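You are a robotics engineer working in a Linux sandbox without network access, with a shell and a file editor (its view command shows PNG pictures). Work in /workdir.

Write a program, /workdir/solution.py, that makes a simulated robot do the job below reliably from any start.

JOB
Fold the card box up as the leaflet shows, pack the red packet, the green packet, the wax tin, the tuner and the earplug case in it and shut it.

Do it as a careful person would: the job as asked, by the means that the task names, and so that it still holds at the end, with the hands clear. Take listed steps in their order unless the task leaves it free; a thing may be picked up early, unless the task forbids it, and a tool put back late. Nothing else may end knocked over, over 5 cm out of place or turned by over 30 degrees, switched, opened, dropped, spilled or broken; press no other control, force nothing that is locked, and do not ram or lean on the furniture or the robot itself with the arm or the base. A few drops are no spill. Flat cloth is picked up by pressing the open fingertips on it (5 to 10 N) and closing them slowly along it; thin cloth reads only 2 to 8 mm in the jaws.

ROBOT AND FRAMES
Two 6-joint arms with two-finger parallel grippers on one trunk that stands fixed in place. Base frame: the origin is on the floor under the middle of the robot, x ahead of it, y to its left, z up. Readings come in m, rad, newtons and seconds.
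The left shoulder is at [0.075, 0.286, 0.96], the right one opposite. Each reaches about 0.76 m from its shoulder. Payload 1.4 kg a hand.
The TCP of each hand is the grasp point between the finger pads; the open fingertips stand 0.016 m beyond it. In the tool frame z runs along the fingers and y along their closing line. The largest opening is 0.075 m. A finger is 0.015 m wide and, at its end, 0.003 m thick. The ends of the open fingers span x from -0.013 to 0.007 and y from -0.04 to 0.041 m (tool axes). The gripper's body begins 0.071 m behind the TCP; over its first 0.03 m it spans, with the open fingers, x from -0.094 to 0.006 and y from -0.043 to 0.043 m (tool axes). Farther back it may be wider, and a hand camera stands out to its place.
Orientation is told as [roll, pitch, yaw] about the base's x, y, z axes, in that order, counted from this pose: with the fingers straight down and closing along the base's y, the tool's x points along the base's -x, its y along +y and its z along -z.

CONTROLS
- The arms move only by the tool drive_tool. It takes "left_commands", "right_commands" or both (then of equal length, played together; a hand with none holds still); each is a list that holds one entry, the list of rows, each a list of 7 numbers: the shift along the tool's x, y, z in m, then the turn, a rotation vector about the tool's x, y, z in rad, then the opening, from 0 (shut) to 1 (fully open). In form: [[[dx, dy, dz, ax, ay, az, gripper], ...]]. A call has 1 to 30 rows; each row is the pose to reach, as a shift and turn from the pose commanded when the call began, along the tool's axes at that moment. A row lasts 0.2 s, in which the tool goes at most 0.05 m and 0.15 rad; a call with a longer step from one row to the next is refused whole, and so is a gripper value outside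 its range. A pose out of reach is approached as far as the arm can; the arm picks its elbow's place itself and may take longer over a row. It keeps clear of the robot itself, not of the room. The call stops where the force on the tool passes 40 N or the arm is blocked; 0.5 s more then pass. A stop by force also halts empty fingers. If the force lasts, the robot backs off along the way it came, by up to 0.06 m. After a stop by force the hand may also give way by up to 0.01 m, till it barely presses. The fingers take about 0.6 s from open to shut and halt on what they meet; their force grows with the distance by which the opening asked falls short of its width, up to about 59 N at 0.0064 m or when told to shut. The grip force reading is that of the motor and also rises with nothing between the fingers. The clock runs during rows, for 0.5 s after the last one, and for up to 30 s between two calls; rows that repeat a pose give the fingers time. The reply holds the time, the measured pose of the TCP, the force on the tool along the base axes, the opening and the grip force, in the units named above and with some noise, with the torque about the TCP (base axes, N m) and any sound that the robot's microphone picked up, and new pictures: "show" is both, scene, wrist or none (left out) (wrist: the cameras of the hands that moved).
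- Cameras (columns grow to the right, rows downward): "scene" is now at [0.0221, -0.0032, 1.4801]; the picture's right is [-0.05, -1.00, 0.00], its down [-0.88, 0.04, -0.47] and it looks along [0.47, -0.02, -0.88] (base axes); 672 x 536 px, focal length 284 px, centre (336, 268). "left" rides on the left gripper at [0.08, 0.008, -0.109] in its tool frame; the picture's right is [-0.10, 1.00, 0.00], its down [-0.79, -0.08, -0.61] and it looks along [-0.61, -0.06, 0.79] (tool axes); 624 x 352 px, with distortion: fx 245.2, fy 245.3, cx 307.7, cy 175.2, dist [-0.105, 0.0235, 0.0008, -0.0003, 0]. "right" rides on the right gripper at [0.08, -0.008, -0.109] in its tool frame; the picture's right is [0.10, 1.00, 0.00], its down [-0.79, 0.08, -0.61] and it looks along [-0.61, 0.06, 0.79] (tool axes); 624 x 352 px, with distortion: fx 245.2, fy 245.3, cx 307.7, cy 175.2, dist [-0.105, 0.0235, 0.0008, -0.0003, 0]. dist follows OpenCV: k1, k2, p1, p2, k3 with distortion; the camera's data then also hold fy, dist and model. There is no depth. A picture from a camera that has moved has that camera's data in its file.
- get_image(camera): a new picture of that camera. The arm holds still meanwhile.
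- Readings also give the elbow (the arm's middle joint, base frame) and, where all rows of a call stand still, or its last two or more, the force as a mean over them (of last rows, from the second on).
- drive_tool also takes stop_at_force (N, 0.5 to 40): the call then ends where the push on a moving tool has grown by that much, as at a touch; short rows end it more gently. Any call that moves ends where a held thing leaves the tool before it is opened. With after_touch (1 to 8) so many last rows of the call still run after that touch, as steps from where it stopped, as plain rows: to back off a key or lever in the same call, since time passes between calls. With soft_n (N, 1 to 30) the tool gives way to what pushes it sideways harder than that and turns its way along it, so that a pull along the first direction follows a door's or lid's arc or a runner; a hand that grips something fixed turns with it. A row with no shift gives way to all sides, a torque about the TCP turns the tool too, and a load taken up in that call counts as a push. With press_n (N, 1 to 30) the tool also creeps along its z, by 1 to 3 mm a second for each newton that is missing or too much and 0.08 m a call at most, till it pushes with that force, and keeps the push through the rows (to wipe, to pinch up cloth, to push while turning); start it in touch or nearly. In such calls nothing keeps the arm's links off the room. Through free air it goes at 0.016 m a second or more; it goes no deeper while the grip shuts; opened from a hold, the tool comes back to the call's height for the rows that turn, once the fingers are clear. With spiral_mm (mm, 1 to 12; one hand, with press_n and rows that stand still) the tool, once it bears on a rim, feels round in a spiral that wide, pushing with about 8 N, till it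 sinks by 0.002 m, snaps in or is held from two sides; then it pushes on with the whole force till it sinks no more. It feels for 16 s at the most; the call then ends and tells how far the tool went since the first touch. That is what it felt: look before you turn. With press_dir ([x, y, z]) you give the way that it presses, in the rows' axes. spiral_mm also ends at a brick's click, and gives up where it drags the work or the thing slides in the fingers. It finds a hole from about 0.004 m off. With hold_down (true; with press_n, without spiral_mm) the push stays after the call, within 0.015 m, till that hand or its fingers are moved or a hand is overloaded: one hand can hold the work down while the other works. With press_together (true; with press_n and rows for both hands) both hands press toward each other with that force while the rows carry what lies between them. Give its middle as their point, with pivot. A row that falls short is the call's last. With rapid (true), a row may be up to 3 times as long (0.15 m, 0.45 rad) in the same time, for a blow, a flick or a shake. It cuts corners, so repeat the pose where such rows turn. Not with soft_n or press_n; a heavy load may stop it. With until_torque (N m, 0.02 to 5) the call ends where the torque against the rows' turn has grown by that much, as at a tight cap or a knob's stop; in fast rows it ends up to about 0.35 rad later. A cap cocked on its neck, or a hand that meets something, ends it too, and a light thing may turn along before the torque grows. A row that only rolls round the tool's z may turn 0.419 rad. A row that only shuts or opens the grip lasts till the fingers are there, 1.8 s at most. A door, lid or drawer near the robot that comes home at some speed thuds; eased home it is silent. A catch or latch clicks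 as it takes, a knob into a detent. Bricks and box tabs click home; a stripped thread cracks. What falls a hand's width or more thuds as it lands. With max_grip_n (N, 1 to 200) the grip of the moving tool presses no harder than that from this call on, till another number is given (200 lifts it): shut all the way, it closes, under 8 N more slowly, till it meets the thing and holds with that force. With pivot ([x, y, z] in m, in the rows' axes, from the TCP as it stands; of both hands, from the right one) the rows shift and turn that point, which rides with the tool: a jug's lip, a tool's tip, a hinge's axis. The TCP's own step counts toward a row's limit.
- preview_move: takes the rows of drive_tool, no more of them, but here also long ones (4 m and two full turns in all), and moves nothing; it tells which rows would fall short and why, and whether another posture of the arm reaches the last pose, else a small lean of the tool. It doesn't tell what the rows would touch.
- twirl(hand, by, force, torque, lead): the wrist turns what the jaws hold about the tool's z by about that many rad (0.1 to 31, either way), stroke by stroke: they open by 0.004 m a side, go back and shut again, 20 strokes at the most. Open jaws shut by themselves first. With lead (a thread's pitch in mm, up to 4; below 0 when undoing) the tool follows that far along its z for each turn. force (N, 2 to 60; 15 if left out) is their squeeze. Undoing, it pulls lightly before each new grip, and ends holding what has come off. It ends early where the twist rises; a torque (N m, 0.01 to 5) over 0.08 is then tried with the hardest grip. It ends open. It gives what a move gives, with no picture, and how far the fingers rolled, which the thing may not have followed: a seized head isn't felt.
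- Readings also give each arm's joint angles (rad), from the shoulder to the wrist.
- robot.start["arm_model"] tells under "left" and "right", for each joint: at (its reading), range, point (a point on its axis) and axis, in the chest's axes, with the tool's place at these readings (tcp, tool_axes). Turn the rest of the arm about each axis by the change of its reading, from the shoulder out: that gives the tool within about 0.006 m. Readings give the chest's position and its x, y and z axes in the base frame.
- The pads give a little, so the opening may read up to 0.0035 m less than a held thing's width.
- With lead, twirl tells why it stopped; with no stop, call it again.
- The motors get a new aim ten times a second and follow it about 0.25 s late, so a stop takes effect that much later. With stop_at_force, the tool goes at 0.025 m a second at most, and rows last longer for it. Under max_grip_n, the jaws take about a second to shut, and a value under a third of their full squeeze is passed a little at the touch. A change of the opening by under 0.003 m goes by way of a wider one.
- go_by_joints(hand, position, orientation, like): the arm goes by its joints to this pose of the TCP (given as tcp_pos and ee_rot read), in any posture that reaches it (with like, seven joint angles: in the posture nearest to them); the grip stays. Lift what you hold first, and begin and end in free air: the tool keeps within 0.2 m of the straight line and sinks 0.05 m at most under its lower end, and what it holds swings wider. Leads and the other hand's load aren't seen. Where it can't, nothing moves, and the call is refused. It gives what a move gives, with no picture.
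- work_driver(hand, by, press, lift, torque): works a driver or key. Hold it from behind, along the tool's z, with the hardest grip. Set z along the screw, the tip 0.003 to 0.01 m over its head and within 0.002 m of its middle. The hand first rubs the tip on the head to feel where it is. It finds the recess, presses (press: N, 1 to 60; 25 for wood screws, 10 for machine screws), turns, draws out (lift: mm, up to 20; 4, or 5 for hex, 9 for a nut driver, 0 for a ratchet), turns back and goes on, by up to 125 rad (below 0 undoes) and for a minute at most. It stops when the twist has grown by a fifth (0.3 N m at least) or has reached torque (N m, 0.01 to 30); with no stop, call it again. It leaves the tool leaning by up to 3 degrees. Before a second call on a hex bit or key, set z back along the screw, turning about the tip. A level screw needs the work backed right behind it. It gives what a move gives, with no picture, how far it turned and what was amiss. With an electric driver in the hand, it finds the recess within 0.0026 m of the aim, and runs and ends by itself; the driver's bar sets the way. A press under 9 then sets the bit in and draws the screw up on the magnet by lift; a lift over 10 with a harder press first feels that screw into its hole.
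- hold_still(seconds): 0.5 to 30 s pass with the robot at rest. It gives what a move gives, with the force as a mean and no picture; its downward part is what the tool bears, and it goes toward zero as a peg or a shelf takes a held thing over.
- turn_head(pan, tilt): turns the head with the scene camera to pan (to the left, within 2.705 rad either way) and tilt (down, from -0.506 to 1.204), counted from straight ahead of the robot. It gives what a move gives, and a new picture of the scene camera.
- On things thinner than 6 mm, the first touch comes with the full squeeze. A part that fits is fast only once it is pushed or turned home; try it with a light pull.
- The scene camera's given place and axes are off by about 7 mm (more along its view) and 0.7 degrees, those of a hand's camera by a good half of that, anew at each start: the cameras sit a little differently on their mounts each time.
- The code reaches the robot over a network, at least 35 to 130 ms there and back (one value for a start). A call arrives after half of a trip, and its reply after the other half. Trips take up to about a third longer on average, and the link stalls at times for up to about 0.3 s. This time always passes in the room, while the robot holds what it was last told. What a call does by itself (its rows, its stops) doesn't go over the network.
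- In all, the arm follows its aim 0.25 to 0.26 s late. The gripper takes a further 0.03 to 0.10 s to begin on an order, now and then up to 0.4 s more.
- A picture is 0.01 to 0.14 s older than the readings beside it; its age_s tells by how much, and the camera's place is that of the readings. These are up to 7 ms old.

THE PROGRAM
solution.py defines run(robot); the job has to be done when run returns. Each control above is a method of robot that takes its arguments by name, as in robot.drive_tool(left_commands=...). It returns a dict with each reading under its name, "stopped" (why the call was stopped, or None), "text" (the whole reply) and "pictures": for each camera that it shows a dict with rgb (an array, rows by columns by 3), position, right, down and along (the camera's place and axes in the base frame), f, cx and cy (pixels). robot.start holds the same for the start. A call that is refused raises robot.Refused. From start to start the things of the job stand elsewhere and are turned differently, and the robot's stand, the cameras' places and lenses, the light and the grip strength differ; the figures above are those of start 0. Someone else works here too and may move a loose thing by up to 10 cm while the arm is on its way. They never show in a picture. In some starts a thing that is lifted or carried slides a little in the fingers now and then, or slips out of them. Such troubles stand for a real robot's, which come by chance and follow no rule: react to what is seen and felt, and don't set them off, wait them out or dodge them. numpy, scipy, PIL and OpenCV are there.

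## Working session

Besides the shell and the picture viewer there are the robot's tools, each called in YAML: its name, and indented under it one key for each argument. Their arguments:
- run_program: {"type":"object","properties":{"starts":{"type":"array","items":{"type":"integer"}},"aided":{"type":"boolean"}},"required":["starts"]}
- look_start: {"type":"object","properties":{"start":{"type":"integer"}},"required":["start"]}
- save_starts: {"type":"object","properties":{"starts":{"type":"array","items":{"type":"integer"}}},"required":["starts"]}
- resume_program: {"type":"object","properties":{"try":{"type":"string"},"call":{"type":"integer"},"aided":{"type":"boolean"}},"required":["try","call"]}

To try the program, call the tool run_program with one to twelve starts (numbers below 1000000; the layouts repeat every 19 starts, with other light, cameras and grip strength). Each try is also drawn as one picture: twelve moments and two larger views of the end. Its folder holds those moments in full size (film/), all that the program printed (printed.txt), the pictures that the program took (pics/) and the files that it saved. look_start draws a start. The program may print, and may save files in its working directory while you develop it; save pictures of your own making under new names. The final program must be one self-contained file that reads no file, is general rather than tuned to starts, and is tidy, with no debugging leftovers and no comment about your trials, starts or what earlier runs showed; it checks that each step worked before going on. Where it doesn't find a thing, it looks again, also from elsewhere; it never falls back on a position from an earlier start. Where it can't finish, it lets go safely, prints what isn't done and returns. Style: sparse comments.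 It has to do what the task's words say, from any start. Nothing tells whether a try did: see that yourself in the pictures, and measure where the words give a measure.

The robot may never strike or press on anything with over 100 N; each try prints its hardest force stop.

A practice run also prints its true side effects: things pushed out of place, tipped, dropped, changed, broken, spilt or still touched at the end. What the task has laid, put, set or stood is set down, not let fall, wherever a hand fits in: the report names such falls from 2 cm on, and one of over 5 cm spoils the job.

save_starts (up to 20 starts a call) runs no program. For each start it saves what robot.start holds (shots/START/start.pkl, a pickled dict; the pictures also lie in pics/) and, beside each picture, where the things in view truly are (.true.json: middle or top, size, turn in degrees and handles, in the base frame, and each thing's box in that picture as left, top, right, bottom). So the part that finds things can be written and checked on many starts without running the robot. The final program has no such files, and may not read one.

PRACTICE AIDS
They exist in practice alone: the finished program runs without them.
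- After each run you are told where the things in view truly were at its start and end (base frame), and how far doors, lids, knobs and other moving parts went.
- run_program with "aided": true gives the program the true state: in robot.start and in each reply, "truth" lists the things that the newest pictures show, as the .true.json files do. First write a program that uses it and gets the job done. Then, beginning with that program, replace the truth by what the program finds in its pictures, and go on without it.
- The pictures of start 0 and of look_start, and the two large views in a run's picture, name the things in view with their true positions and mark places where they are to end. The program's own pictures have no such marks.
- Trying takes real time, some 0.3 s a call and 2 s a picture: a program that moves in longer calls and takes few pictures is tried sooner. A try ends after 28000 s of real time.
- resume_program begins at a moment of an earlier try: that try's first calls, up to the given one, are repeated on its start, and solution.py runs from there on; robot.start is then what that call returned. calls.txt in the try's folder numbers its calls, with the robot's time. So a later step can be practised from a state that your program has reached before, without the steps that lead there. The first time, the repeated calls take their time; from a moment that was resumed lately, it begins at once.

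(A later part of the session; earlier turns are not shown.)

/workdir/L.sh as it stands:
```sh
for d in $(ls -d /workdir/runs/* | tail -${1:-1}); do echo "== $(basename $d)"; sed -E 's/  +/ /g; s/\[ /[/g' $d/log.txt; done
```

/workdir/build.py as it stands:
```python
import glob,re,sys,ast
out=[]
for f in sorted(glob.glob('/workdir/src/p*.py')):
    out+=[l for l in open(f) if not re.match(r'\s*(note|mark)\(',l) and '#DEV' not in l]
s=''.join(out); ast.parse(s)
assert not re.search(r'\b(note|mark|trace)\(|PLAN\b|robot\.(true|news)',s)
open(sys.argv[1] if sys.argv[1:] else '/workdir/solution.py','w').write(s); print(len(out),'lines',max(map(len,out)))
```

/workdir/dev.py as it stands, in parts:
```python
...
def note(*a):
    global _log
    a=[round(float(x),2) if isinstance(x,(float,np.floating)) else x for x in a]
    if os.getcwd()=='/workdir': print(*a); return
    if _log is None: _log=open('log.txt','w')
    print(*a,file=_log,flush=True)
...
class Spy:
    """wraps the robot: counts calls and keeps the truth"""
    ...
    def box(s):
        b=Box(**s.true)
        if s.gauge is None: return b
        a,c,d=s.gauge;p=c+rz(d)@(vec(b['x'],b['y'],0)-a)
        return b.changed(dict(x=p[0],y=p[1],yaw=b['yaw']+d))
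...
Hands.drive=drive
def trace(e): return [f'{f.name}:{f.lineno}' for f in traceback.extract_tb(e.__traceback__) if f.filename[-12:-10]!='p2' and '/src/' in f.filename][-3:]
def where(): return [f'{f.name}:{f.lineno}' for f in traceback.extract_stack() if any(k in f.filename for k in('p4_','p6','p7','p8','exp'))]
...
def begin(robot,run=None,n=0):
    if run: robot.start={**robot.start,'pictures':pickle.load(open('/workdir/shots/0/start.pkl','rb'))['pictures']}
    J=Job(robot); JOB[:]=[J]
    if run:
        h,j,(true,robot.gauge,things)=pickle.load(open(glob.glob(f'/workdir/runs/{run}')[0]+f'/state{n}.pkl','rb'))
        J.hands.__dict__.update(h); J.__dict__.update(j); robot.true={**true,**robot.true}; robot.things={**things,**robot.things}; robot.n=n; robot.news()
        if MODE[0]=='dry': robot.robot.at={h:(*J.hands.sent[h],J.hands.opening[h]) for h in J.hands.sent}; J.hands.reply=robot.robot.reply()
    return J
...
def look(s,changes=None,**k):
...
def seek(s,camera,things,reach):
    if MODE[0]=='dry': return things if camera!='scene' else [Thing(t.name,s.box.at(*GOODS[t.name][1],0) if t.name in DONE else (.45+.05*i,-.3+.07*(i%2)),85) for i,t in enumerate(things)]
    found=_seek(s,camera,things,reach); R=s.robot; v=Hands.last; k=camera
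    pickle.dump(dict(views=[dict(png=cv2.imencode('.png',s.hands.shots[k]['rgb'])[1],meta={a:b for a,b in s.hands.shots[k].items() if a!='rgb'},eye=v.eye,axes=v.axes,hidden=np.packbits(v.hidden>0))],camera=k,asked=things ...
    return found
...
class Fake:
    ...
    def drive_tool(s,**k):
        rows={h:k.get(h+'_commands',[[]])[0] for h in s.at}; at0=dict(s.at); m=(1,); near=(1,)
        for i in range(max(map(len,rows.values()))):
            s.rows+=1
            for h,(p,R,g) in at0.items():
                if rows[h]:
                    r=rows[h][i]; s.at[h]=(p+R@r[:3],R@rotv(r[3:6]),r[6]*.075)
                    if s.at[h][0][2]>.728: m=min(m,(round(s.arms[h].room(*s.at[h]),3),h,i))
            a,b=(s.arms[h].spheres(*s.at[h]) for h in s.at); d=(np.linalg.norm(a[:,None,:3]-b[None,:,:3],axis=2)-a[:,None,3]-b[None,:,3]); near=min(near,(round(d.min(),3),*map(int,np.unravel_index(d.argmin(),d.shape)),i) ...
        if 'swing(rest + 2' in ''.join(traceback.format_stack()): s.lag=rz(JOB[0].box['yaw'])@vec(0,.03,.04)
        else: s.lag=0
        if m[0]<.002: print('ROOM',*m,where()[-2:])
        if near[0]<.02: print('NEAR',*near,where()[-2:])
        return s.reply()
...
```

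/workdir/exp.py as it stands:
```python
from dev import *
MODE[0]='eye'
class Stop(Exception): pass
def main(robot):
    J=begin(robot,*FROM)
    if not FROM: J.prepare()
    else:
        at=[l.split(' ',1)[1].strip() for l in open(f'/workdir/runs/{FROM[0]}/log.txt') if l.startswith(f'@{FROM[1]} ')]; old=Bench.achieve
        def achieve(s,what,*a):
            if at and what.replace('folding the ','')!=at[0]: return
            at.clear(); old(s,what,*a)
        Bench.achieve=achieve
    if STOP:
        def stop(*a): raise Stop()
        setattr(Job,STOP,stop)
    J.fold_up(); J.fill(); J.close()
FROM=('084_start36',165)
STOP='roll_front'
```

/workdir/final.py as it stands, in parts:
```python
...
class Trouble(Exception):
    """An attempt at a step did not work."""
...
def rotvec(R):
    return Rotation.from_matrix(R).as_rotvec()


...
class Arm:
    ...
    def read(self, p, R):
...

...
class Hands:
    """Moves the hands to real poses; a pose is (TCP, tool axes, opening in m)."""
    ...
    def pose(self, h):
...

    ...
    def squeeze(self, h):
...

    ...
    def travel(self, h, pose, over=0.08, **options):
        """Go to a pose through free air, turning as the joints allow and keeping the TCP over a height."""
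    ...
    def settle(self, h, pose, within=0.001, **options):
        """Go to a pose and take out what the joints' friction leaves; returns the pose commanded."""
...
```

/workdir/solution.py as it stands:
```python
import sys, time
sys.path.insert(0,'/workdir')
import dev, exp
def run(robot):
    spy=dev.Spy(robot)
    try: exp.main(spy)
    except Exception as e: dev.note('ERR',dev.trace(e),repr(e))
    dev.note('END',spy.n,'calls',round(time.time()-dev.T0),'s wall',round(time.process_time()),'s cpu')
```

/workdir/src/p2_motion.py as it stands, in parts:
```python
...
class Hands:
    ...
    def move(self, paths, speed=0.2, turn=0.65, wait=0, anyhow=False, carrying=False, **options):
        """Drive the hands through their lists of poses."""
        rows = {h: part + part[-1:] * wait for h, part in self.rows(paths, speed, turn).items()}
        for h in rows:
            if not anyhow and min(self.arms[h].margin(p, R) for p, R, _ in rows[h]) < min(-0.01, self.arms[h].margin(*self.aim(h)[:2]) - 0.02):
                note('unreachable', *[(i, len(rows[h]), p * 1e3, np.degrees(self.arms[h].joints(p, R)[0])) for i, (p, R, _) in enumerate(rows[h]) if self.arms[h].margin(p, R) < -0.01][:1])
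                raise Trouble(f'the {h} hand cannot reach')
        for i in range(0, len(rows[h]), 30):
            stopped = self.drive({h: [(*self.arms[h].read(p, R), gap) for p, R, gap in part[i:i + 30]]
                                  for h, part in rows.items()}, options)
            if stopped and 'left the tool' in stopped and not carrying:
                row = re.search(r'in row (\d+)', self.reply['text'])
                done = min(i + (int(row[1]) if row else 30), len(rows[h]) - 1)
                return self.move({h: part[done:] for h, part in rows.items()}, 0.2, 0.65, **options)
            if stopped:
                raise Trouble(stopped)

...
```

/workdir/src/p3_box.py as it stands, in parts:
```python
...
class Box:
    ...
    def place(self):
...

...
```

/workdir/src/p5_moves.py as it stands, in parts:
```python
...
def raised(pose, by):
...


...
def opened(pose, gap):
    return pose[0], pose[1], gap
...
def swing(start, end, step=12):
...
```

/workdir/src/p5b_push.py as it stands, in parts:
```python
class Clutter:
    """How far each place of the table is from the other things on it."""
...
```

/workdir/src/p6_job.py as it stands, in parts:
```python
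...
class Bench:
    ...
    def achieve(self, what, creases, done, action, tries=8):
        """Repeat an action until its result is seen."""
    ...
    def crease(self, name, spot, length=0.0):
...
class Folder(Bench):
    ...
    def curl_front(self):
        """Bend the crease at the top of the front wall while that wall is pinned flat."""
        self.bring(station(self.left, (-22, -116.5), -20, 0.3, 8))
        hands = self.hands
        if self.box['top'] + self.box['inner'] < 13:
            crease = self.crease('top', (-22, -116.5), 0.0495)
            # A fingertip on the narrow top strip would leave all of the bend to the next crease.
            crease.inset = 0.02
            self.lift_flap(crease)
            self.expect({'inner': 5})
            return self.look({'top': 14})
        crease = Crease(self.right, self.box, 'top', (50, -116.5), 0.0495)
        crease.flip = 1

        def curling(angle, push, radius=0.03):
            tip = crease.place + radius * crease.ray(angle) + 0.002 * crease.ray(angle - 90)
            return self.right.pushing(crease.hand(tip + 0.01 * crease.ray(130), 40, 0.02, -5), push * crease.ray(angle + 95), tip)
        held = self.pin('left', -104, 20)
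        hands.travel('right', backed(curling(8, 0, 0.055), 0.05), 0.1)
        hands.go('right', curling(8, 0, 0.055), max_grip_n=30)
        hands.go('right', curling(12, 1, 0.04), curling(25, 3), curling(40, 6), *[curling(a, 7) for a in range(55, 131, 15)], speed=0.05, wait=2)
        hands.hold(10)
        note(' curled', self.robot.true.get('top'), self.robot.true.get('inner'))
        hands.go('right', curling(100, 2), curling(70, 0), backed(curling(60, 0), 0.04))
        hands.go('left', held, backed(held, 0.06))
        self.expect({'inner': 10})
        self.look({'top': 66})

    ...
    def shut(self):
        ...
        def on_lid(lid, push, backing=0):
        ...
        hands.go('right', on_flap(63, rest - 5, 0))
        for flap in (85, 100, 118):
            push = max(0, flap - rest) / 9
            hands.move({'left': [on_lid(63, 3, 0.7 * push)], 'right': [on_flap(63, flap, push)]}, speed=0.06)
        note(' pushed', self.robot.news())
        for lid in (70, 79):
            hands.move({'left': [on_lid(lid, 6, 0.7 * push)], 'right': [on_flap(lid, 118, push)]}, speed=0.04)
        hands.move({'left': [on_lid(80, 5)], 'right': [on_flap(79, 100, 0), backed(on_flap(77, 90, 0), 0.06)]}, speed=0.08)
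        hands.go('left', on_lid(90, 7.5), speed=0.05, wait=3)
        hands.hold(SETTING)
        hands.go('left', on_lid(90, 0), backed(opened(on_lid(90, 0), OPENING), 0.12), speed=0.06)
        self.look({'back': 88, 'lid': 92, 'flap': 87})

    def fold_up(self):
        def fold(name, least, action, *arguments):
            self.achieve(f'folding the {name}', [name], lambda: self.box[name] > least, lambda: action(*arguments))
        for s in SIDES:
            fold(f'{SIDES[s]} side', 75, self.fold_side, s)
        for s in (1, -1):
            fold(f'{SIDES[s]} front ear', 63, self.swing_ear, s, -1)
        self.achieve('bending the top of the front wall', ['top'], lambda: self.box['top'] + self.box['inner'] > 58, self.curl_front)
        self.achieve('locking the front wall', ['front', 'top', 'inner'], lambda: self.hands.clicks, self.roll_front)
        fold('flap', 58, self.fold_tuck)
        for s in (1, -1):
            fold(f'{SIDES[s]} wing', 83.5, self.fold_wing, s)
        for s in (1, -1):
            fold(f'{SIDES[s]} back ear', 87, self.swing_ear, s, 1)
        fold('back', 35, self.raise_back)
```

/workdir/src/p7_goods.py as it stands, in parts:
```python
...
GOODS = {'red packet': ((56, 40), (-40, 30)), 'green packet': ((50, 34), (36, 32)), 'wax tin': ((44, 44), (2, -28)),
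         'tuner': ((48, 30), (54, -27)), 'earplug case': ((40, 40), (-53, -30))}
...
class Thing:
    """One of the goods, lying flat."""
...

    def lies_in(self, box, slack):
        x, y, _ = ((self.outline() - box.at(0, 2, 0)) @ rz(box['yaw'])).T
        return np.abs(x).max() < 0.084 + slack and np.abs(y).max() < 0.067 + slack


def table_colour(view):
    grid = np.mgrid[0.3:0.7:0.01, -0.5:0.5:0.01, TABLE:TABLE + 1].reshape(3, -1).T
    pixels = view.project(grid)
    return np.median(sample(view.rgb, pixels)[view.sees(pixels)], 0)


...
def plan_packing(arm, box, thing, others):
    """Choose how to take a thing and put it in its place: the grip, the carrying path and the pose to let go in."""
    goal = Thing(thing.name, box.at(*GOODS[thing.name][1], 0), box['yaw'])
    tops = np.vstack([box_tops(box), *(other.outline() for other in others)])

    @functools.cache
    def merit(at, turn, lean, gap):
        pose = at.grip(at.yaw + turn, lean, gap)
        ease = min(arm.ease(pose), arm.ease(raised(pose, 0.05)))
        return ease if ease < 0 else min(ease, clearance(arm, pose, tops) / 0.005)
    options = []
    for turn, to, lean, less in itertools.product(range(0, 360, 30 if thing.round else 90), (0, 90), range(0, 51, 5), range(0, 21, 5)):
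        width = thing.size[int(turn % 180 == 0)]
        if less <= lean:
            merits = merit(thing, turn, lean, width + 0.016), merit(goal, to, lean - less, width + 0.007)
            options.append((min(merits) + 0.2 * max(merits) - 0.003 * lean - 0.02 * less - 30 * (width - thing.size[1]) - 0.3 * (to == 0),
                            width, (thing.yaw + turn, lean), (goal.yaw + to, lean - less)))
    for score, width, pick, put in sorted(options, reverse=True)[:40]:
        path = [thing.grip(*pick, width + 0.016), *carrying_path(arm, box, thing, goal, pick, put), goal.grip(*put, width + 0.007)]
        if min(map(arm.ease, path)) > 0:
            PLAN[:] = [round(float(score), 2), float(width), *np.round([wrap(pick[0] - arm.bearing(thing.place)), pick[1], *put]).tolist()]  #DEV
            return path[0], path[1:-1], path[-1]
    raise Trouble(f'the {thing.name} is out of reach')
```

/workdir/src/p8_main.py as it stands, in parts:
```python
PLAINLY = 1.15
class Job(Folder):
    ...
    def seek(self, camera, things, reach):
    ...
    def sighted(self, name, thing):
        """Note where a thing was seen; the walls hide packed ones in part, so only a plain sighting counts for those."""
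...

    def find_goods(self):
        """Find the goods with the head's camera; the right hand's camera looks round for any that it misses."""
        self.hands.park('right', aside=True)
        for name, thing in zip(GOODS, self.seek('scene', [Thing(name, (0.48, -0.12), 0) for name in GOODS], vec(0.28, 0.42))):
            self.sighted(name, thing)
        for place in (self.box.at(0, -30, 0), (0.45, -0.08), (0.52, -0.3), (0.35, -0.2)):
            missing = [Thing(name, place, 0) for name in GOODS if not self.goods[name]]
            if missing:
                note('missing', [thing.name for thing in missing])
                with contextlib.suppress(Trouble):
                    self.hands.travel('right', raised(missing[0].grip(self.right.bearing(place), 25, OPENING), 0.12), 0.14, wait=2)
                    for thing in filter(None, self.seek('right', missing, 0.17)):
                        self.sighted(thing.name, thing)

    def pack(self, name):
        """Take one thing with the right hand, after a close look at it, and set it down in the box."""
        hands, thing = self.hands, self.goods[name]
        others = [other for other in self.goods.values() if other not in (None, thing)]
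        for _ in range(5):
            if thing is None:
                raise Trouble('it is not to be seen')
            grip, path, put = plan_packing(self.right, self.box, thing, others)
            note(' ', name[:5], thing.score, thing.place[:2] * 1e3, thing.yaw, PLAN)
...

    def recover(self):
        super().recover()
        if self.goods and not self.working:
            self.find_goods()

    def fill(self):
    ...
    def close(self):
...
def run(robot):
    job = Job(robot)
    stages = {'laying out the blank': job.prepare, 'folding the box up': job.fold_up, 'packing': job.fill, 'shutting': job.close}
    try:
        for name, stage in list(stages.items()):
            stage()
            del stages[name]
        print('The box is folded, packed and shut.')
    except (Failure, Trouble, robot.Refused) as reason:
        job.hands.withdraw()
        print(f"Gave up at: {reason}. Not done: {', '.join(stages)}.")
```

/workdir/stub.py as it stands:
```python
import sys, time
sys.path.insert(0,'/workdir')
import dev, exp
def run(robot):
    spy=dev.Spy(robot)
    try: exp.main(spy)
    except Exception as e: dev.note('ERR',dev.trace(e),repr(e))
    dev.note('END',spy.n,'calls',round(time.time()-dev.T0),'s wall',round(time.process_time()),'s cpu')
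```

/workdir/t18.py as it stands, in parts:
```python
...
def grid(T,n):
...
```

resume_program:
  try: "084_start36"
  call: 165
  aided: true

```text
start 36: the program ran to its end; ended at 646 s after 106 calls; force stops 0; side effects: none; picture: runs/086_start36/film.png
truly, at the start (base frame, m): card box middle [0.404, 0.243, 0.721], turned 14.0 degrees; red packet middle [0.384, -0.209, 0.734], turned 3.0 degrees; card box inside top [0.404, 0.244, 0.723], turned 14.0 degrees; green packet middle [0.473, -0.204, 0.734], turned 3.0 degrees; wax tin middle [0.386, -0.279, 0.734], turned 3.0 degrees; tuner middle [0.476, -0.274, 0.734], turned 3.0 degrees; earplug case middle [0.435, -0.344, 0.734], turned 3.0 degrees; card box left front ear middle [0.317, 0.122, 0.721], turned to -0.0 degrees (shut 90.0, open 0.0); card box inner wall middle [0.439, 0.101, 0.721], turned to 0.0 degrees (shut 90.0, open 0.0); card box wall top middle [0.433, 0.126, 0.721], turned to -0.0 degrees (shut 90.0, open 0.0); card box front wall middle [0.427, 0.151, 0.721], turned to -0.0 degrees (shut 90.0, open 0.0); card box left side middle [0.293, 0.215, 0.721], turned to 0.0 degrees (shut 90.0, open 0.0); card box left back ear middle [0.271, 0.306, 0.721], turned to 0.0 degrees (shut 90.0, open 0.0); card box right front ear middle [0.538, 0.176, 0.721], turned to -0.0 degrees (shut 90.0, open 0.0); card box back wall middle [0.382, 0.334, 0.721], turned to -0.0 degrees (shut 90.0, open 0.0); card box right side middle [0.515, 0.27, 0.721], turned to 0.0 degrees (shut 90.0, open 0.0)
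truly, at the end (base frame, m): card box middle [0.383, 0.321, 0.722], turned -10.0 degrees; card box inside top [0.383, 0.323, 0.723], turned -10.0 degrees; green packet middle [0.473, -0.204, 0.734], turned 3.0 degrees; tuner middle [0.476, -0.274, 0.734], turned 3.0 degrees; card box left back ear middle [0.303, 0.43, 0.743], turned to -0.8 degrees (shut 90.0, open 0.0); card box left side middle [0.287, 0.337, 0.744], turned to 77.1 degrees (shut 90.0, open 0.0); card box back wall middle [0.398, 0.414, 0.722], turned to -0.0 degrees (shut 90.0, open 0.0); card box left lid wing middle [0.311, 0.522, 0.722], turned to 0.1 degrees (shut 90.0, open 0.0); card box left front ear middle [0.301, 0.257, 0.75], turned to 72.9 degrees (shut 90.0, open 0.0); card box lid middle [0.413, 0.502, 0.721], turned to 0.0 degrees (shut 90.0, open 0.0); card box right back ear middle [0.495, 0.397, 0.743], turned to -0.9 degrees (shut 90.0, open 0.0); card box right side middle [0.48, 0.305, 0.743], turned to 72.6 degrees (shut 90.0, open 0.0); card box front wall middle [0.367, 0.228, 0.722], turned to -0.0 degrees (shut 90.0, open 0.0); goods tray middle [0.431, -0.276, 0.726], turned 3.0 degrees; card box lid flap middle [0.427, 0.585, 0.722], turned to 0.1 degrees (shut 90.0, open 0.0); card box inner wall middle [0.362, 0.198, 0.749], turned to 11.5 degrees (shut 90.0, open 0.0)
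truly, parts that move: card box left front ear turns from 90 (shut) to 0 (open) degrees: -0 at the start, -0 to 77.2 on the way, 72.9 at the end; card box inner wall turns from 90 (shut) to 0 (open) degrees: 0 at the start, -0.8 to 28.7 on the way, 11.5 at the end; card box wall top turns from 90 (shut) to 0 (open) degrees: -0 at the start, -0 to 110 on the way, 64.3 at the end; card box front wall turns from 90 (shut) to 0 (open) degrees: -0 at the start, -0.9 to 0.4 on the way, -0 at the end; card box left side turns from 90 (shut) to 0 (open) degrees: 0 at the start, 0 to 77.2 on the way, 77.1 at the end; card box left back ear turns from 90 (shut) to 0 (open) degrees: 0 at the start, -0.9 to 0 on the way, -0.8 at the end; card box right front ear turns from 90 (shut) to 0 (open) degrees: -0 at the start, -0 to 77.2 on the way, 72.9 at the end; card box back wall turns from 90 (shut) to 0 (open) degrees: -0 at the start, -0.2 to 0.2 on the way, -0 at the end
```

```bash
cd /workdir && sh L.sh 1; grep -m24 -E 'lift_flap:1(28|29|31|35)' $(ls -d runs/* | tail -1)/trace.txt | cut -c15-
```

```text
== 086_start36
@165 bending the top of the front wall
 > x=376 y=302 yaw=-12
 lift 43.75 31
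 > top=4 ?top-5
@188 bending the top of the front wall
 lift 55.0 21
 > ?top-2
@203 bending the top of the front wall
 lift 43.75 38
 > y=317 ?top-2
@217 bending the top of the front wall
 lift 55.0 42
 > x=383 y=335 inner=5 top=6 ?top5
@233 bending the top of the front wall
 > y=306 ls=77
 lift 55.0 39
 > y=320 inner=9 ?top12
@258 bending the top of the front wall
 curled 110.0 21.5
 > inner=12 top=64 ?top66
@271 locking the front wall
ERR ['fold_up:464', 'achieve:32'] Stop()
END 271 calls 143 s wall 8 s cpu
128 l(-21,-133,2) e(9,7,26) F(0,-1,21) g69.6/0 
129 l(-21,-133,2) e(9,7,26) F(2,-1,20) g68.2/9 
131 l(-21,-133,6) e(10,0,26) F(-0,-0,20) g65.5/17 inner=6 top=6
131 l(-21,-131,11) e(11,-6,27) F(3,-1,20) g64.8/9 inner=11 top=12
131 l(-21,-127,12) e(10,-11,27) F(-1,0,16) g48.1/0 inner=-1 top=4
131 l(-20,-120,11) e(6,-10,23) F(-3,-1,15) g30.6/0 
135 l(-23,-132,79) e(-1,1,-3) F(-5,1,-1) g74.5/0 
128 l(-21,-133,2) e(9,7,27) F(-2,-0,21) g70.0/0 
129 l(-21,-132,2) e(8,8,26) F(-0,-2,21) g68.0/12 
131 l(-21,-131,6) e(11,2,26) F(2,-2,18) g67.5/9 inner=4 top=9
131 l(-21,-129,11) e(11,-5,27) F(-1,-1,19) g66.2/10 inner=10 top=16
131 l(-20,-129,14) e(10,-13,29) F(-3,-2,19) g56.8/6 inner=12 top=21
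131 l(-20,-126,14) e(7,-16,25) F(1,-0,10) g42.9/0 inner=-1 top=5
131 l(-20,-118,11) e(3,-14,19) F(-1,-4,7) g21.3/0 
135 l(-23,-131,81) e(-1,1,-3) F(-2,1,-2) g72.8/0 
128 l(-23,-134,2) e(7,7,26) F(-1,-1,20) g69.7/0 
129 l(-24,-132,2) e(6,8,26) F(-2,-1,20) g67.2/14 
131 l(-23,-132,6) e(8,2,26) F(4,-2,19) g66.9/11 inner=4 top=11
131 l(-23,-130,11) e(8,-5,27) F(1,-1,19) g64.1/8 inner=9 top=18
131 l(-23,-129,14) e(7,-12,29) F(0,-2,22) g54.7/6 y=311 inner=12 top=22
131 l(-22,-126,13) e(4,-16,24) F(-3,-3,14) g37.7/0 inner=-0 top=5
135 l(-21,-133,81) e(1,1,-2) F(-1,0,-2) g73.5/0 
128 l(-21,-135,2) e(9,6,27) F(-2,-2,18) g71.4/0 
129 l(-21,-134,2) e(9,7,26) F(0,-1,20) g67.0/8 
```

```bash
cd /workdir && python - <<'E'
f='src/p6_job.py'; s=open(f).read()
s=s.replace("crease.inset = 0.02\n","crease.inset = 0.009\n")
s=s.replace("40, 0.02, -5), push * crease.ray(angle + 95), tip)","40, 0.02, -5), push * crease.ray(angle + 90), tip)")
s=s.replace("""        hands.go('right', curling(12, 1, 0.04), curling(25, 3), curling(40, 6), *[curling(a, 7) for a in range(55, 131, 15)], speed=0.05, wait=2)
""","""        push = 8 + min(self.further['top'], 2)
        self.further['top'] += 1
        hands.go('right', curling(12, 1, 0.04), curling(25, 4, 0.033), *[curling(a, push, 0.032) for a in (40, 55, 70)],
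                 *[curling(a, 7) for a in range(85, 131, 15)], speed=0.05, wait=2)
""")
open(f,'w').write(s)
E
sed -i "s/^FROM=.*/FROM=()/; s/^STOP=.*/STOP=None/" exp.py; python build.py
```

```text
1677 lines 154
```

run_program:
  starts: [103,112]

```text
start 103: the program ran to its end; ended at 1594 s after 644 calls; force stops 0; side effects: none; picture: runs/087_start103/film.png
truly, at the start (base frame, m): card box middle [0.394, 0.086, 0.721], turned -12.0 degrees; red packet middle [0.486, -0.279, 0.734], turned -125.0 degrees; card box inside top [0.395, 0.088, 0.723], turned -12.0 degrees; green packet middle [0.435, -0.352, 0.734], turned -125.0 degrees; wax tin middle [0.43, -0.237, 0.734], turned -125.0 degrees; tuner middle [0.378, -0.311, 0.734], turned -125.0 degrees; earplug case middle [0.348, -0.235, 0.734], turned -125.0 degrees; card box left front ear middle [0.262, 0.016, 0.721], turned to -0.0 degrees (shut 90.0, open 0.0); card box left side middle [0.283, 0.11, 0.721], turned to 0.0 degrees (shut 90.0, open 0.0); goods tray middle [0.404, -0.274, 0.726], turned -125.0 degrees; card box front wall middle [0.374, -0.006, 0.721], turned to -0.0 degrees (shut 90.0, open 0.0); card box wall top middle [0.369, -0.032, 0.721], turned to -0.0 degrees (shut 90.0, open 0.0); card box inner wall middle [0.363, -0.056, 0.721], turned to 0.0 degrees (shut 90.0, open 0.0); card box left back ear middle [0.303, 0.202, 0.721], turned to 0.0 degrees (shut 90.0, open 0.0); card box back wall middle [0.415, 0.178, 0.721], turned to -0.0 degrees (shut 90.0, open 0.0); card box right front ear middle [0.485, -0.033, 0.721], turned to -0.0 degrees (shut 90.0, open 0.0)
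truly, at the end (base frame, m): card box middle [0.347, 0.139, 0.721], turned -1.0 degrees; card box inside top [0.347, 0.141, 0.723], turned -1.0 degrees; goods tray middle [0.404, -0.274, 0.726], turned -125.0 degrees; card box back wall middle [0.348, 0.211, 0.744], turned to 87.4 degrees (shut 90.0, open 0.0); card box wall top middle [0.345, 0.07, 0.767], turned to 83.6 degrees (shut 90.0, open 0.0); card box front wall middle [0.345, 0.067, 0.744], turned to 89.4 degrees (shut 90.0, open 0.0); card box inner wall middle [0.345, 0.074, 0.745], turned to 95.4 degrees (shut 90.0, open 0.0); card box lid flap middle [0.345, 0.079, 0.742], turned to 84.4 degrees (shut 90.0, open 0.0); card box lid middle [0.347, 0.146, 0.763], turned to 95.2 degrees (shut 90.0, open 0.0); card box left lid wing middle [0.26, 0.146, 0.746], turned to 89.9 degrees (shut 90.0, open 0.0); card box left side middle [0.255, 0.141, 0.744], turned to 89.7 degrees (shut 90.0, open 0.0); card box right side middle [0.438, 0.137, 0.744], turned to 89.7 degrees (shut 90.0, open 0.0); orange t-shirt middle [0.648, 0.522, 0.755], its own corners (two of the hem, then the upper outer ends) [[0.653, 0.603, 0.722], [0.671, 0.527, 0.721], [0.55, 0.505, 0.721], [0.721, 0.583, 0.723]], the middle of its top edge [0.598, 0.428, 0.721], 17% lying open
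truly, parts that move: card box left front ear turns from 90 (shut) to 0 (open) degrees: -0 at the start, -4.8 to 130 on the way, 89.6 at the end; card box left side turns from 90 (shut) to 0 (open) degrees: 0 at the start, 0 to 137.9 on the way, 89.7 at the end; card box front wall turns from 90 (shut) to 0 (open) degrees: -0 at the start, -0.9 to 93.7 on the way, 89.4 at the end; card box wall top turns from 90 (shut) to 0 (open) degrees: -0 at the start, -0 to 97.2 on the way, 83.6 at the end; card box inner wall turns from 90 (shut) to 0 (open) degrees: 0 at the start, 0 to 110.3 on the way, 95.4 at the end; card box left back ear turns from 90 (shut) to 0 (open) degrees: 0 at the start, -5 to 162.5 on the way, 89.5 at the end; card box back wall turns from 90 (shut) to 0 (open) degrees: -0 at the start, -1.1 to 90.6 on the way, 87.4 at the end; card box right front ear turns from 90 (shut) to 0 (open) degrees: -0 at the start, -5.2 to 126.3 on the way, 89.6 at the end
The box is folded, packed and shut.

start 112: the program ran to its end; ended at 1769 s after 682 calls; force stops 0; side effects: none; picture: runs/087_start112/film.png
truly, at the start (base frame, m): card box middle [0.404, 0.243, 0.721], turned 14.0 degrees; red packet middle [0.384, -0.209, 0.734], turned 3.0 degrees; card box inside top [0.404, 0.244, 0.723], turned 14.0 degrees; green packet middle [0.473, -0.204, 0.734], turned 3.0 degrees; wax tin middle [0.386, -0.279, 0.734], turned 3.0 degrees; tuner middle [0.476, -0.274, 0.734], turned 3.0 degrees; earplug case middle [0.435, -0.344, 0.734], turned 3.0 degrees; card box left front ear middle [0.317, 0.122, 0.721], turned to -0.0 degrees (shut 90.0, open 0.0); goods tray middle [0.431, -0.276, 0.726], turned 3.0 degrees; card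 box left side middle [0.293, 0.215, 0.721], turned to 0.0 degrees (shut 90.0, open 0.0); card box inner wall middle [0.439, 0.101, 0.721], turned to 0.0 degrees (shut 90.0, open 0.0); card box wall top middle [0.433, 0.126, 0.721], turned to -0.0 degrees (shut 90.0, open 0.0); card box front wall middle [0.427, 0.151, 0.721], turned to -0.0 degrees (shut 90.0, open 0.0); card box left back ear middle [0.271, 0.306, 0.721], turned to 0.0 degrees (shut 90.0, open 0.0); card box right front ear middle [0.538, 0.176, 0.721], turned to -0.0 degrees (shut 90.0, open 0.0); card box back wall middle [0.382, 0.334, 0.721], turned to -0.0 degrees (shut 90.0, open 0.0)
truly, at the end (base frame, m): card box inside top [0.317, 0.123, 0.723], turned -3.0 degrees; card box wall top middle [0.313, 0.053, 0.767], turned to 89.0 degrees (shut 90.0, open 0.0); card box front wall middle [0.313, 0.05, 0.744], turned to 89.3 degrees (shut 90.0, open 0.0); goods tray middle [0.431, -0.276, 0.726], turned 3.0 degrees; card box inner wall middle [0.313, 0.057, 0.745], turned to 90.1 degrees (shut 90.0, open 0.0); card box back wall middle [0.32, 0.194, 0.744], turned to 87.4 degrees (shut 90.0, open 0.0); card box lid flap middle [0.314, 0.061, 0.744], turned to 85.2 degrees (shut 90.0, open 0.0); card box lid middle [0.317, 0.128, 0.764], turned to 94.4 degrees (shut 90.0, open 0.0); card box left side middle [0.225, 0.126, 0.744], turned to 89.7 degrees (shut 90.0, open 0.0); card box left lid wing middle [0.23, 0.13, 0.747], turned to 89.4 degrees (shut 90.0, open 0.0); card box right side middle [0.408, 0.117, 0.744], turned to 89.7 degrees (shut 90.0, open 0.0); orange t-shirt middle [0.648, 0.572, 0.755], its own corners (two of the hem, then the upper outer ends) [[0.653, 0.652, 0.722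], [0.671, 0.577, 0.721], [0.55, 0.555, 0.721], [0.721, 0.632, 0.723]], the middle of its top edge [0.596, 0.48, 0.722], 17% lying open
truly, parts that move: card box left front ear turns from 90 (shut) to 0 (open) degrees: -0 at the start, -6.3 to 126.4 on the way, 89.6 at the end; card box left side turns from 90 (shut) to 0 (open) degrees: 0 at the start, -0.1 to 138.9 on the way, 89.7 at the end; card box inner wall turns from 90 (shut) to 0 (open) degrees: 0 at the start, -0.7 to 111.2 on the way, 90.1 at the end; card box wall top turns from 90 (shut) to 0 (open) degrees: -0 at the start, -0 to 106.2 on the way, 89 at the end; card box front wall turns from 90 (shut) to 0 (open) degrees: -0 at the start, -0.2 to 94.1 on the way, 89.3 at the end; card box left back ear turns from 90 (shut) to 0 (open) degrees: 0 at the start, -6.5 to 162.3 on the way, 90.5 at the end; card box right front ear turns from 90 (shut) to 0 (open) degrees: -0 at the start, -5.5 to 124.2 on the way, 89.6 at the end; card box back wall turns from 90 (shut) to 0 (open) degrees: -0 at the start, -1.8 to 90.7 on the way, 87.4 at the end
The box is folded, packed and shut.
```

View /workdir/runs/087_start103/film.png

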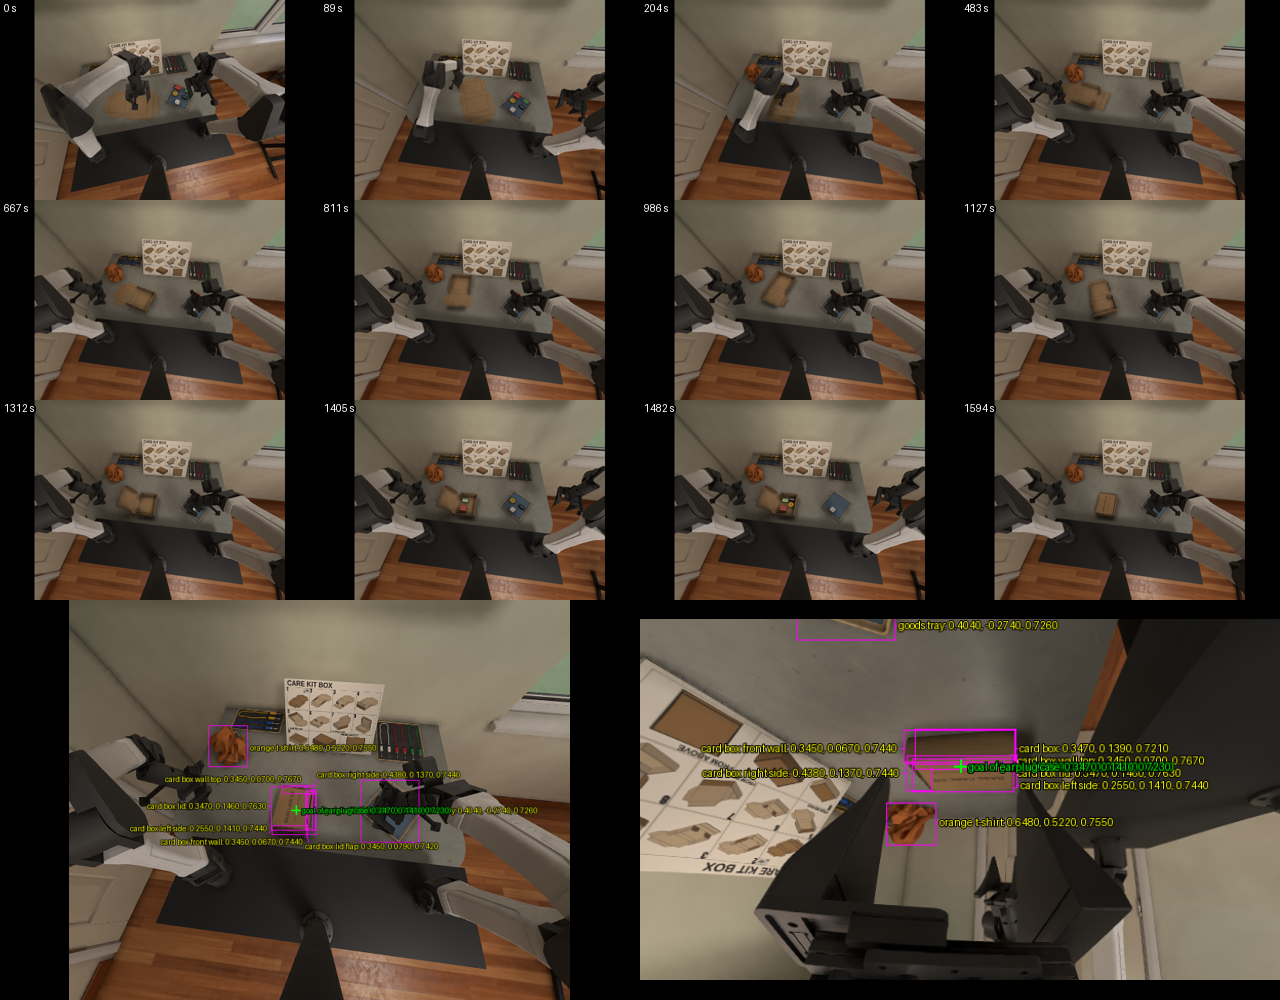

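```bash
cd /workdir && mkdir -p good && cp solution.py good/v1.py; ls runs/087_start103/film; cat runs/087_start103/printed.txt; ls view | head -30
```

```text
00_0s.png
01_89s.png
02_204s.png
03_483s.png
04_667s.png
05_811s.png
06_986s.png
07_1127s.png
08_1312s.png
09_1405s.png
10_1482s.png
11_1594s.png
The box is folded, packed and shut.
blank.png
m.png
m1.png
m2.png
```

```bash
cd /workdir && cat > t24.py <<'E'
from t18 import *
import json
best=[]
for f in glob.glob('runs/087*/pics/*.json')+glob.glob('shots/*/pics/000_*t.json'):
    if 'true' in f or 'scene' in f: continue
    im=cv2.imread(f[:-5]+'.png')
    if im is None: continue
    a=im.astype(float); m=(a.min(2)>125)&(a[...,2]-a[...,0]<55); best.append((m.mean(),f[:-5]+'.png'))
best.sort(reverse=True); print(best[:8])
grid([cv2.imread(f) for _,f in best[:6]],2)
E
python t24.py
```

```text
[(np.float64(0.35348830856643354), 'shots/48/pics/000_right.png'), (np.float64(0.25737088432400934), 'shots/26/pics/000_right.png'), (np.float64(0.2267036349067599), 'runs/087_start103/pics/659_right.png'), (np.float64(0.2244454763986014), 'shots/27/pics/000_right.png'), (np.float64(0.2216364364801865), 'runs/087_start103/pics/507_right.png'), (np.float64(0.21675134761072262), 'runs/087_start112/pics/032_left.png'), (np.float64(0.21092384178321677), 'runs/087_start103/pics/323_right.png'), (np.float64(0.21057783362470864), 'runs/087_start103/pics/478_right.png')]
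```

View /workdir/view/m.png

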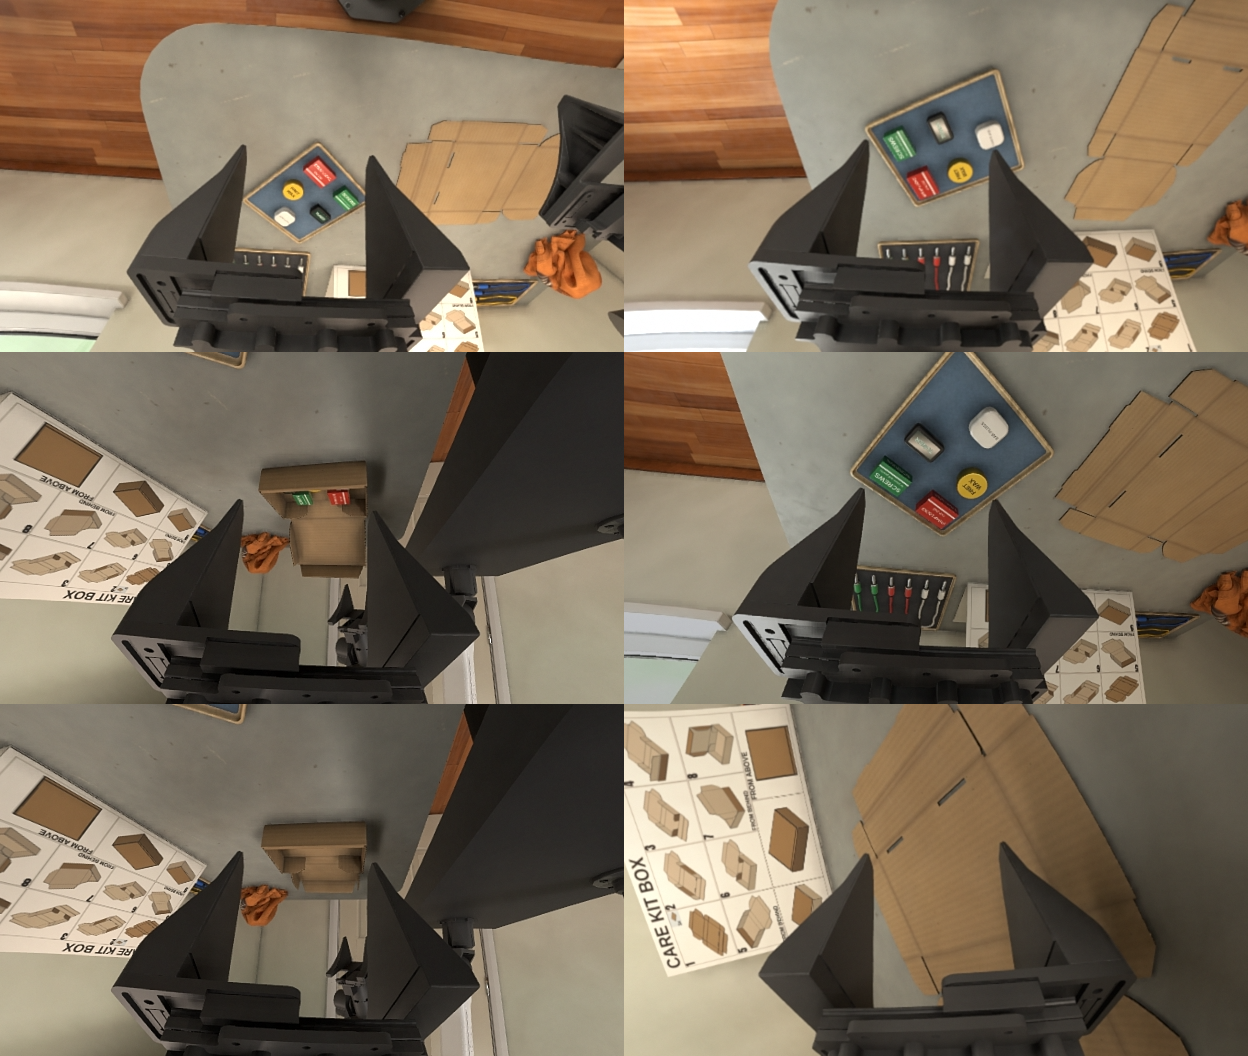

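```bash
cd /workdir && python - <<'E'
f='src/p6_job.py'; s=open(f).read()
s=s.replace("""        hands.go('left', on_lid(90, 7.5), speed=0.05, wait=3)
""","""        for push in range(4, 13, 2):
            hands.go('left', on_lid(90, push), speed=0.05, wait=5)
            if hands.pose('left')[0][2] < on_lid(90, 0)[0][2] + 0.001:
                break
""")
s=s.replace("""        self.achieve('locking the front wall', ['front', 'top', 'inner'], lambda: self.hands.clicks, self.roll_front)
""","""        self.achieve('locking the front wall', ['front', 'top', 'inner'],
                     lambda: self.hands.clicks and self.further['front'], self.roll_front)
""")
open(f,'w').write(s)
E
cat src/p8_main.py | sed -n 1,125p | grep -n -A12 'def sighted' | head -5
```

```text
31:    def sighted(self, name, thing):
32-        """Note where a thing was seen; the walls hide packed ones in part, so only a plain sighting counts for those."""
33-        if name in self.packed and not (thing and thing.score > PLAINLY and not thing.lies_in(self.box, 0.02)):
34-            return
35-        self.goods[name] = thing
```

```bash
cd /workdir && python - <<'E'
f='src/p8_main.py'; s=open(f).read()
a=s.index("    def sighted"); b=s.index("    def find_goods")
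s=s[:a]+'''    def place_noted(self, name, thing):
        """A thing counts as packed at its own place in the box, or after many attempts anywhere in it."""
        self.goods[name] = thing
        self.packed.discard(name)
        if thing and name in self.taken:
            astray = np.linalg.norm(thing.place - slot(self.box, name).place)
            if astray < 0.018 or self.further[name] > 4 and thing.lies_in(self.box):
                self.packed.add(name)

'''+s[b:]
s=s.replace('''            self.sighted(name, thing)
''','''            # The walls hide packed things in part, so only a plain sighting counts for those.
            if name not in self.packed or thing and thing.score > PLAINLY:
                self.place_noted(name, thing)
''').replace("self.sighted(thing.name, thing)","self.place_noted(thing.name, thing)").replace("place_noted","record")
a=s.index("    def pack"); b=s.index("    def recover")
s=s[:a]+'''    def approach(self, name):
        """Bring the right hand over a thing, following it with that hand's camera; returns the plan for it."""
        hands, thing = self.hands, self.goods[name]
        others = [other for other in self.goods.values() if other not in (None, thing)]
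        for looks in range(5):
            if thing is None or looks and thing.score < 1.1 - 0.1 * self.further[name]:
                raise Trouble('it is not to be seen')
            grip, path, put = plan_packing(self.right, self.box, thing, others)
            note(' ', name[:5], thing.score, thing.place[:2] * 1e3, thing.yaw, PLAN)
            above, (p, R, _) = opened(raised(grip, 0.055), OPENING), hands.aim('right')
            if np.linalg.norm(above[0] - p) < 0.025 and np.linalg.norm(rotvec(R.T @ above[1])) < 0.6:
                return grip, path, put
            hands.travel('right', above, wait=2)
            thing, = self.seek('right', [thing], 0.12)
        raise Trouble('it does not stay in one place')

    def pack(self, name):
        """Take one thing with the right hand and set it down in the box."""
        self.further[name] += 1
        hands, (grip, path, put) = self.hands, self.approach(name)
        hands.go('right', raised(grip, 0.05))
        hands.settle('right', raised(grip, 0.02), 0.002)
        hands.go('right', opened(hands.settle('right', grip, 0.002), 0), max_grip_n=25, wait=6)
        note('  grip', hands.gap('right') * 1e3, hands.squeeze('right'), (hands.pose('right')[0] - grip[0]) * 1e3)
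        width = hands.gap('right')
        if width < 0.012 or self.further[name] < 4 and abs(width - grip[2] + 0.017) > 0.005:
            raise Trouble('it is not between the fingers')
        self.taken.add(name)
        hands.settle('right', path[0], 0.004, carrying=True)
        hands.go('right', *path[1:], speed=0.07, wait=1, carrying=True)
        hands.settle('right', opened(raised(put, 0.021), 0), 0.002, carrying=True)
        down = hands.settle('right', opened(raised(put, -0.001), 0), 0.003, carrying=True)
        note('  put', hands.gap('right') * 1e3, (hands.pose('right')[0] - put[0]) * 1e3)
        if hands.gap('right') < width - 0.008:
            raise Trouble('it slipped out of the fingers')
        laid = Thing(name, slot(self.box, name).place + hands.pose('right')[0] - put[0], self.box['yaw'])
        hands.go('right', opened(down, put[2]), wait=4)
        hands.go('right', raised(put, 0.02), raised(put, 0.06), speed=0.08)
        self.look({})
        self.record(name, laid)
        self.find_goods()

'''+s[b:]
s=s.replace("except (Failure, Trouble, robot.Refused) as reason:","except Exception as reason:")
open(f,'w').write(s)
f='src/p7_goods.py'; s=open(f).read()
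s=s.replace("def lies_in(self, box, slack):","def lies_in(self, box):").replace("0.084 + slack","0.088").replace("0.067 + slack","0.071")
s=s.replace('''def table_colour(view):''','''def slot(box, name):
    return Thing(name, box.at(*GOODS[name][1], 0), box['yaw'])


def table_colour(view):''').replace("goal = Thing(thing.name, box.at(*GOODS[thing.name][1], 0), box['yaw'])","goal = slot(box, thing.name)")
open(f,'w').write(s)
s=open('dev.py').read()
s=s.replace("if 'swing(rest + 2' in ''.join(traceback.format_stack())","if 'swing(rest + 2' in ''.join(traceback.format_stack()[:-1])")
open('dev.py','w').write(s)
E
cat > dry.py <<'E'
import dev,traceback
from dev import *
dev.MODE[0]='dry'; dev.Hands.picture=lambda s,n:None
dev.note=lambda *a:a[0] in('unreachable','TROUBLE') and print(*a)
r=dev.Fake(); robot=dev.Spy(r)
try:
    J=begin(robot); J.box=Box(.37,.17,-97); J.clutter=Clutter.__new__(Clutter); J.clutter.distance=np.ones((200,260))
    J.fold_up(); J.find_goods()
    for n in GOODS: r.held=GOODS[n][0][1]/1e3; J.pack(n)
    J.fill(); J.close(); print('dry ok',r.rows*.2,'s',robot.n,'calls')
except Exception as e: print('DRY ERR',[f'{f.name}:{f.lineno}' for f in traceback.extract_tb(e.__traceback__)][1:],repr(e))
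E
python dry.py | tail; cp stub.py solution.py
```

```text
ROOM 0.001 left 3 ['fold_flap:176', 'let_go:157']
DRY ERR ['pack:108', 'pack:75', 'approach:62'] Trouble('it is not to be seen')
```

```bash
cd /workdir && sed -i "s/(i%2)),85) for i,t/(i%2)),85,1.5) for i,t/" dev.py && python dry.py | tail
```

```text
ROOM 0.001 left 3 ['fold_flap:176', 'let_go:157']
dry ok 682.2 s 372 calls
```

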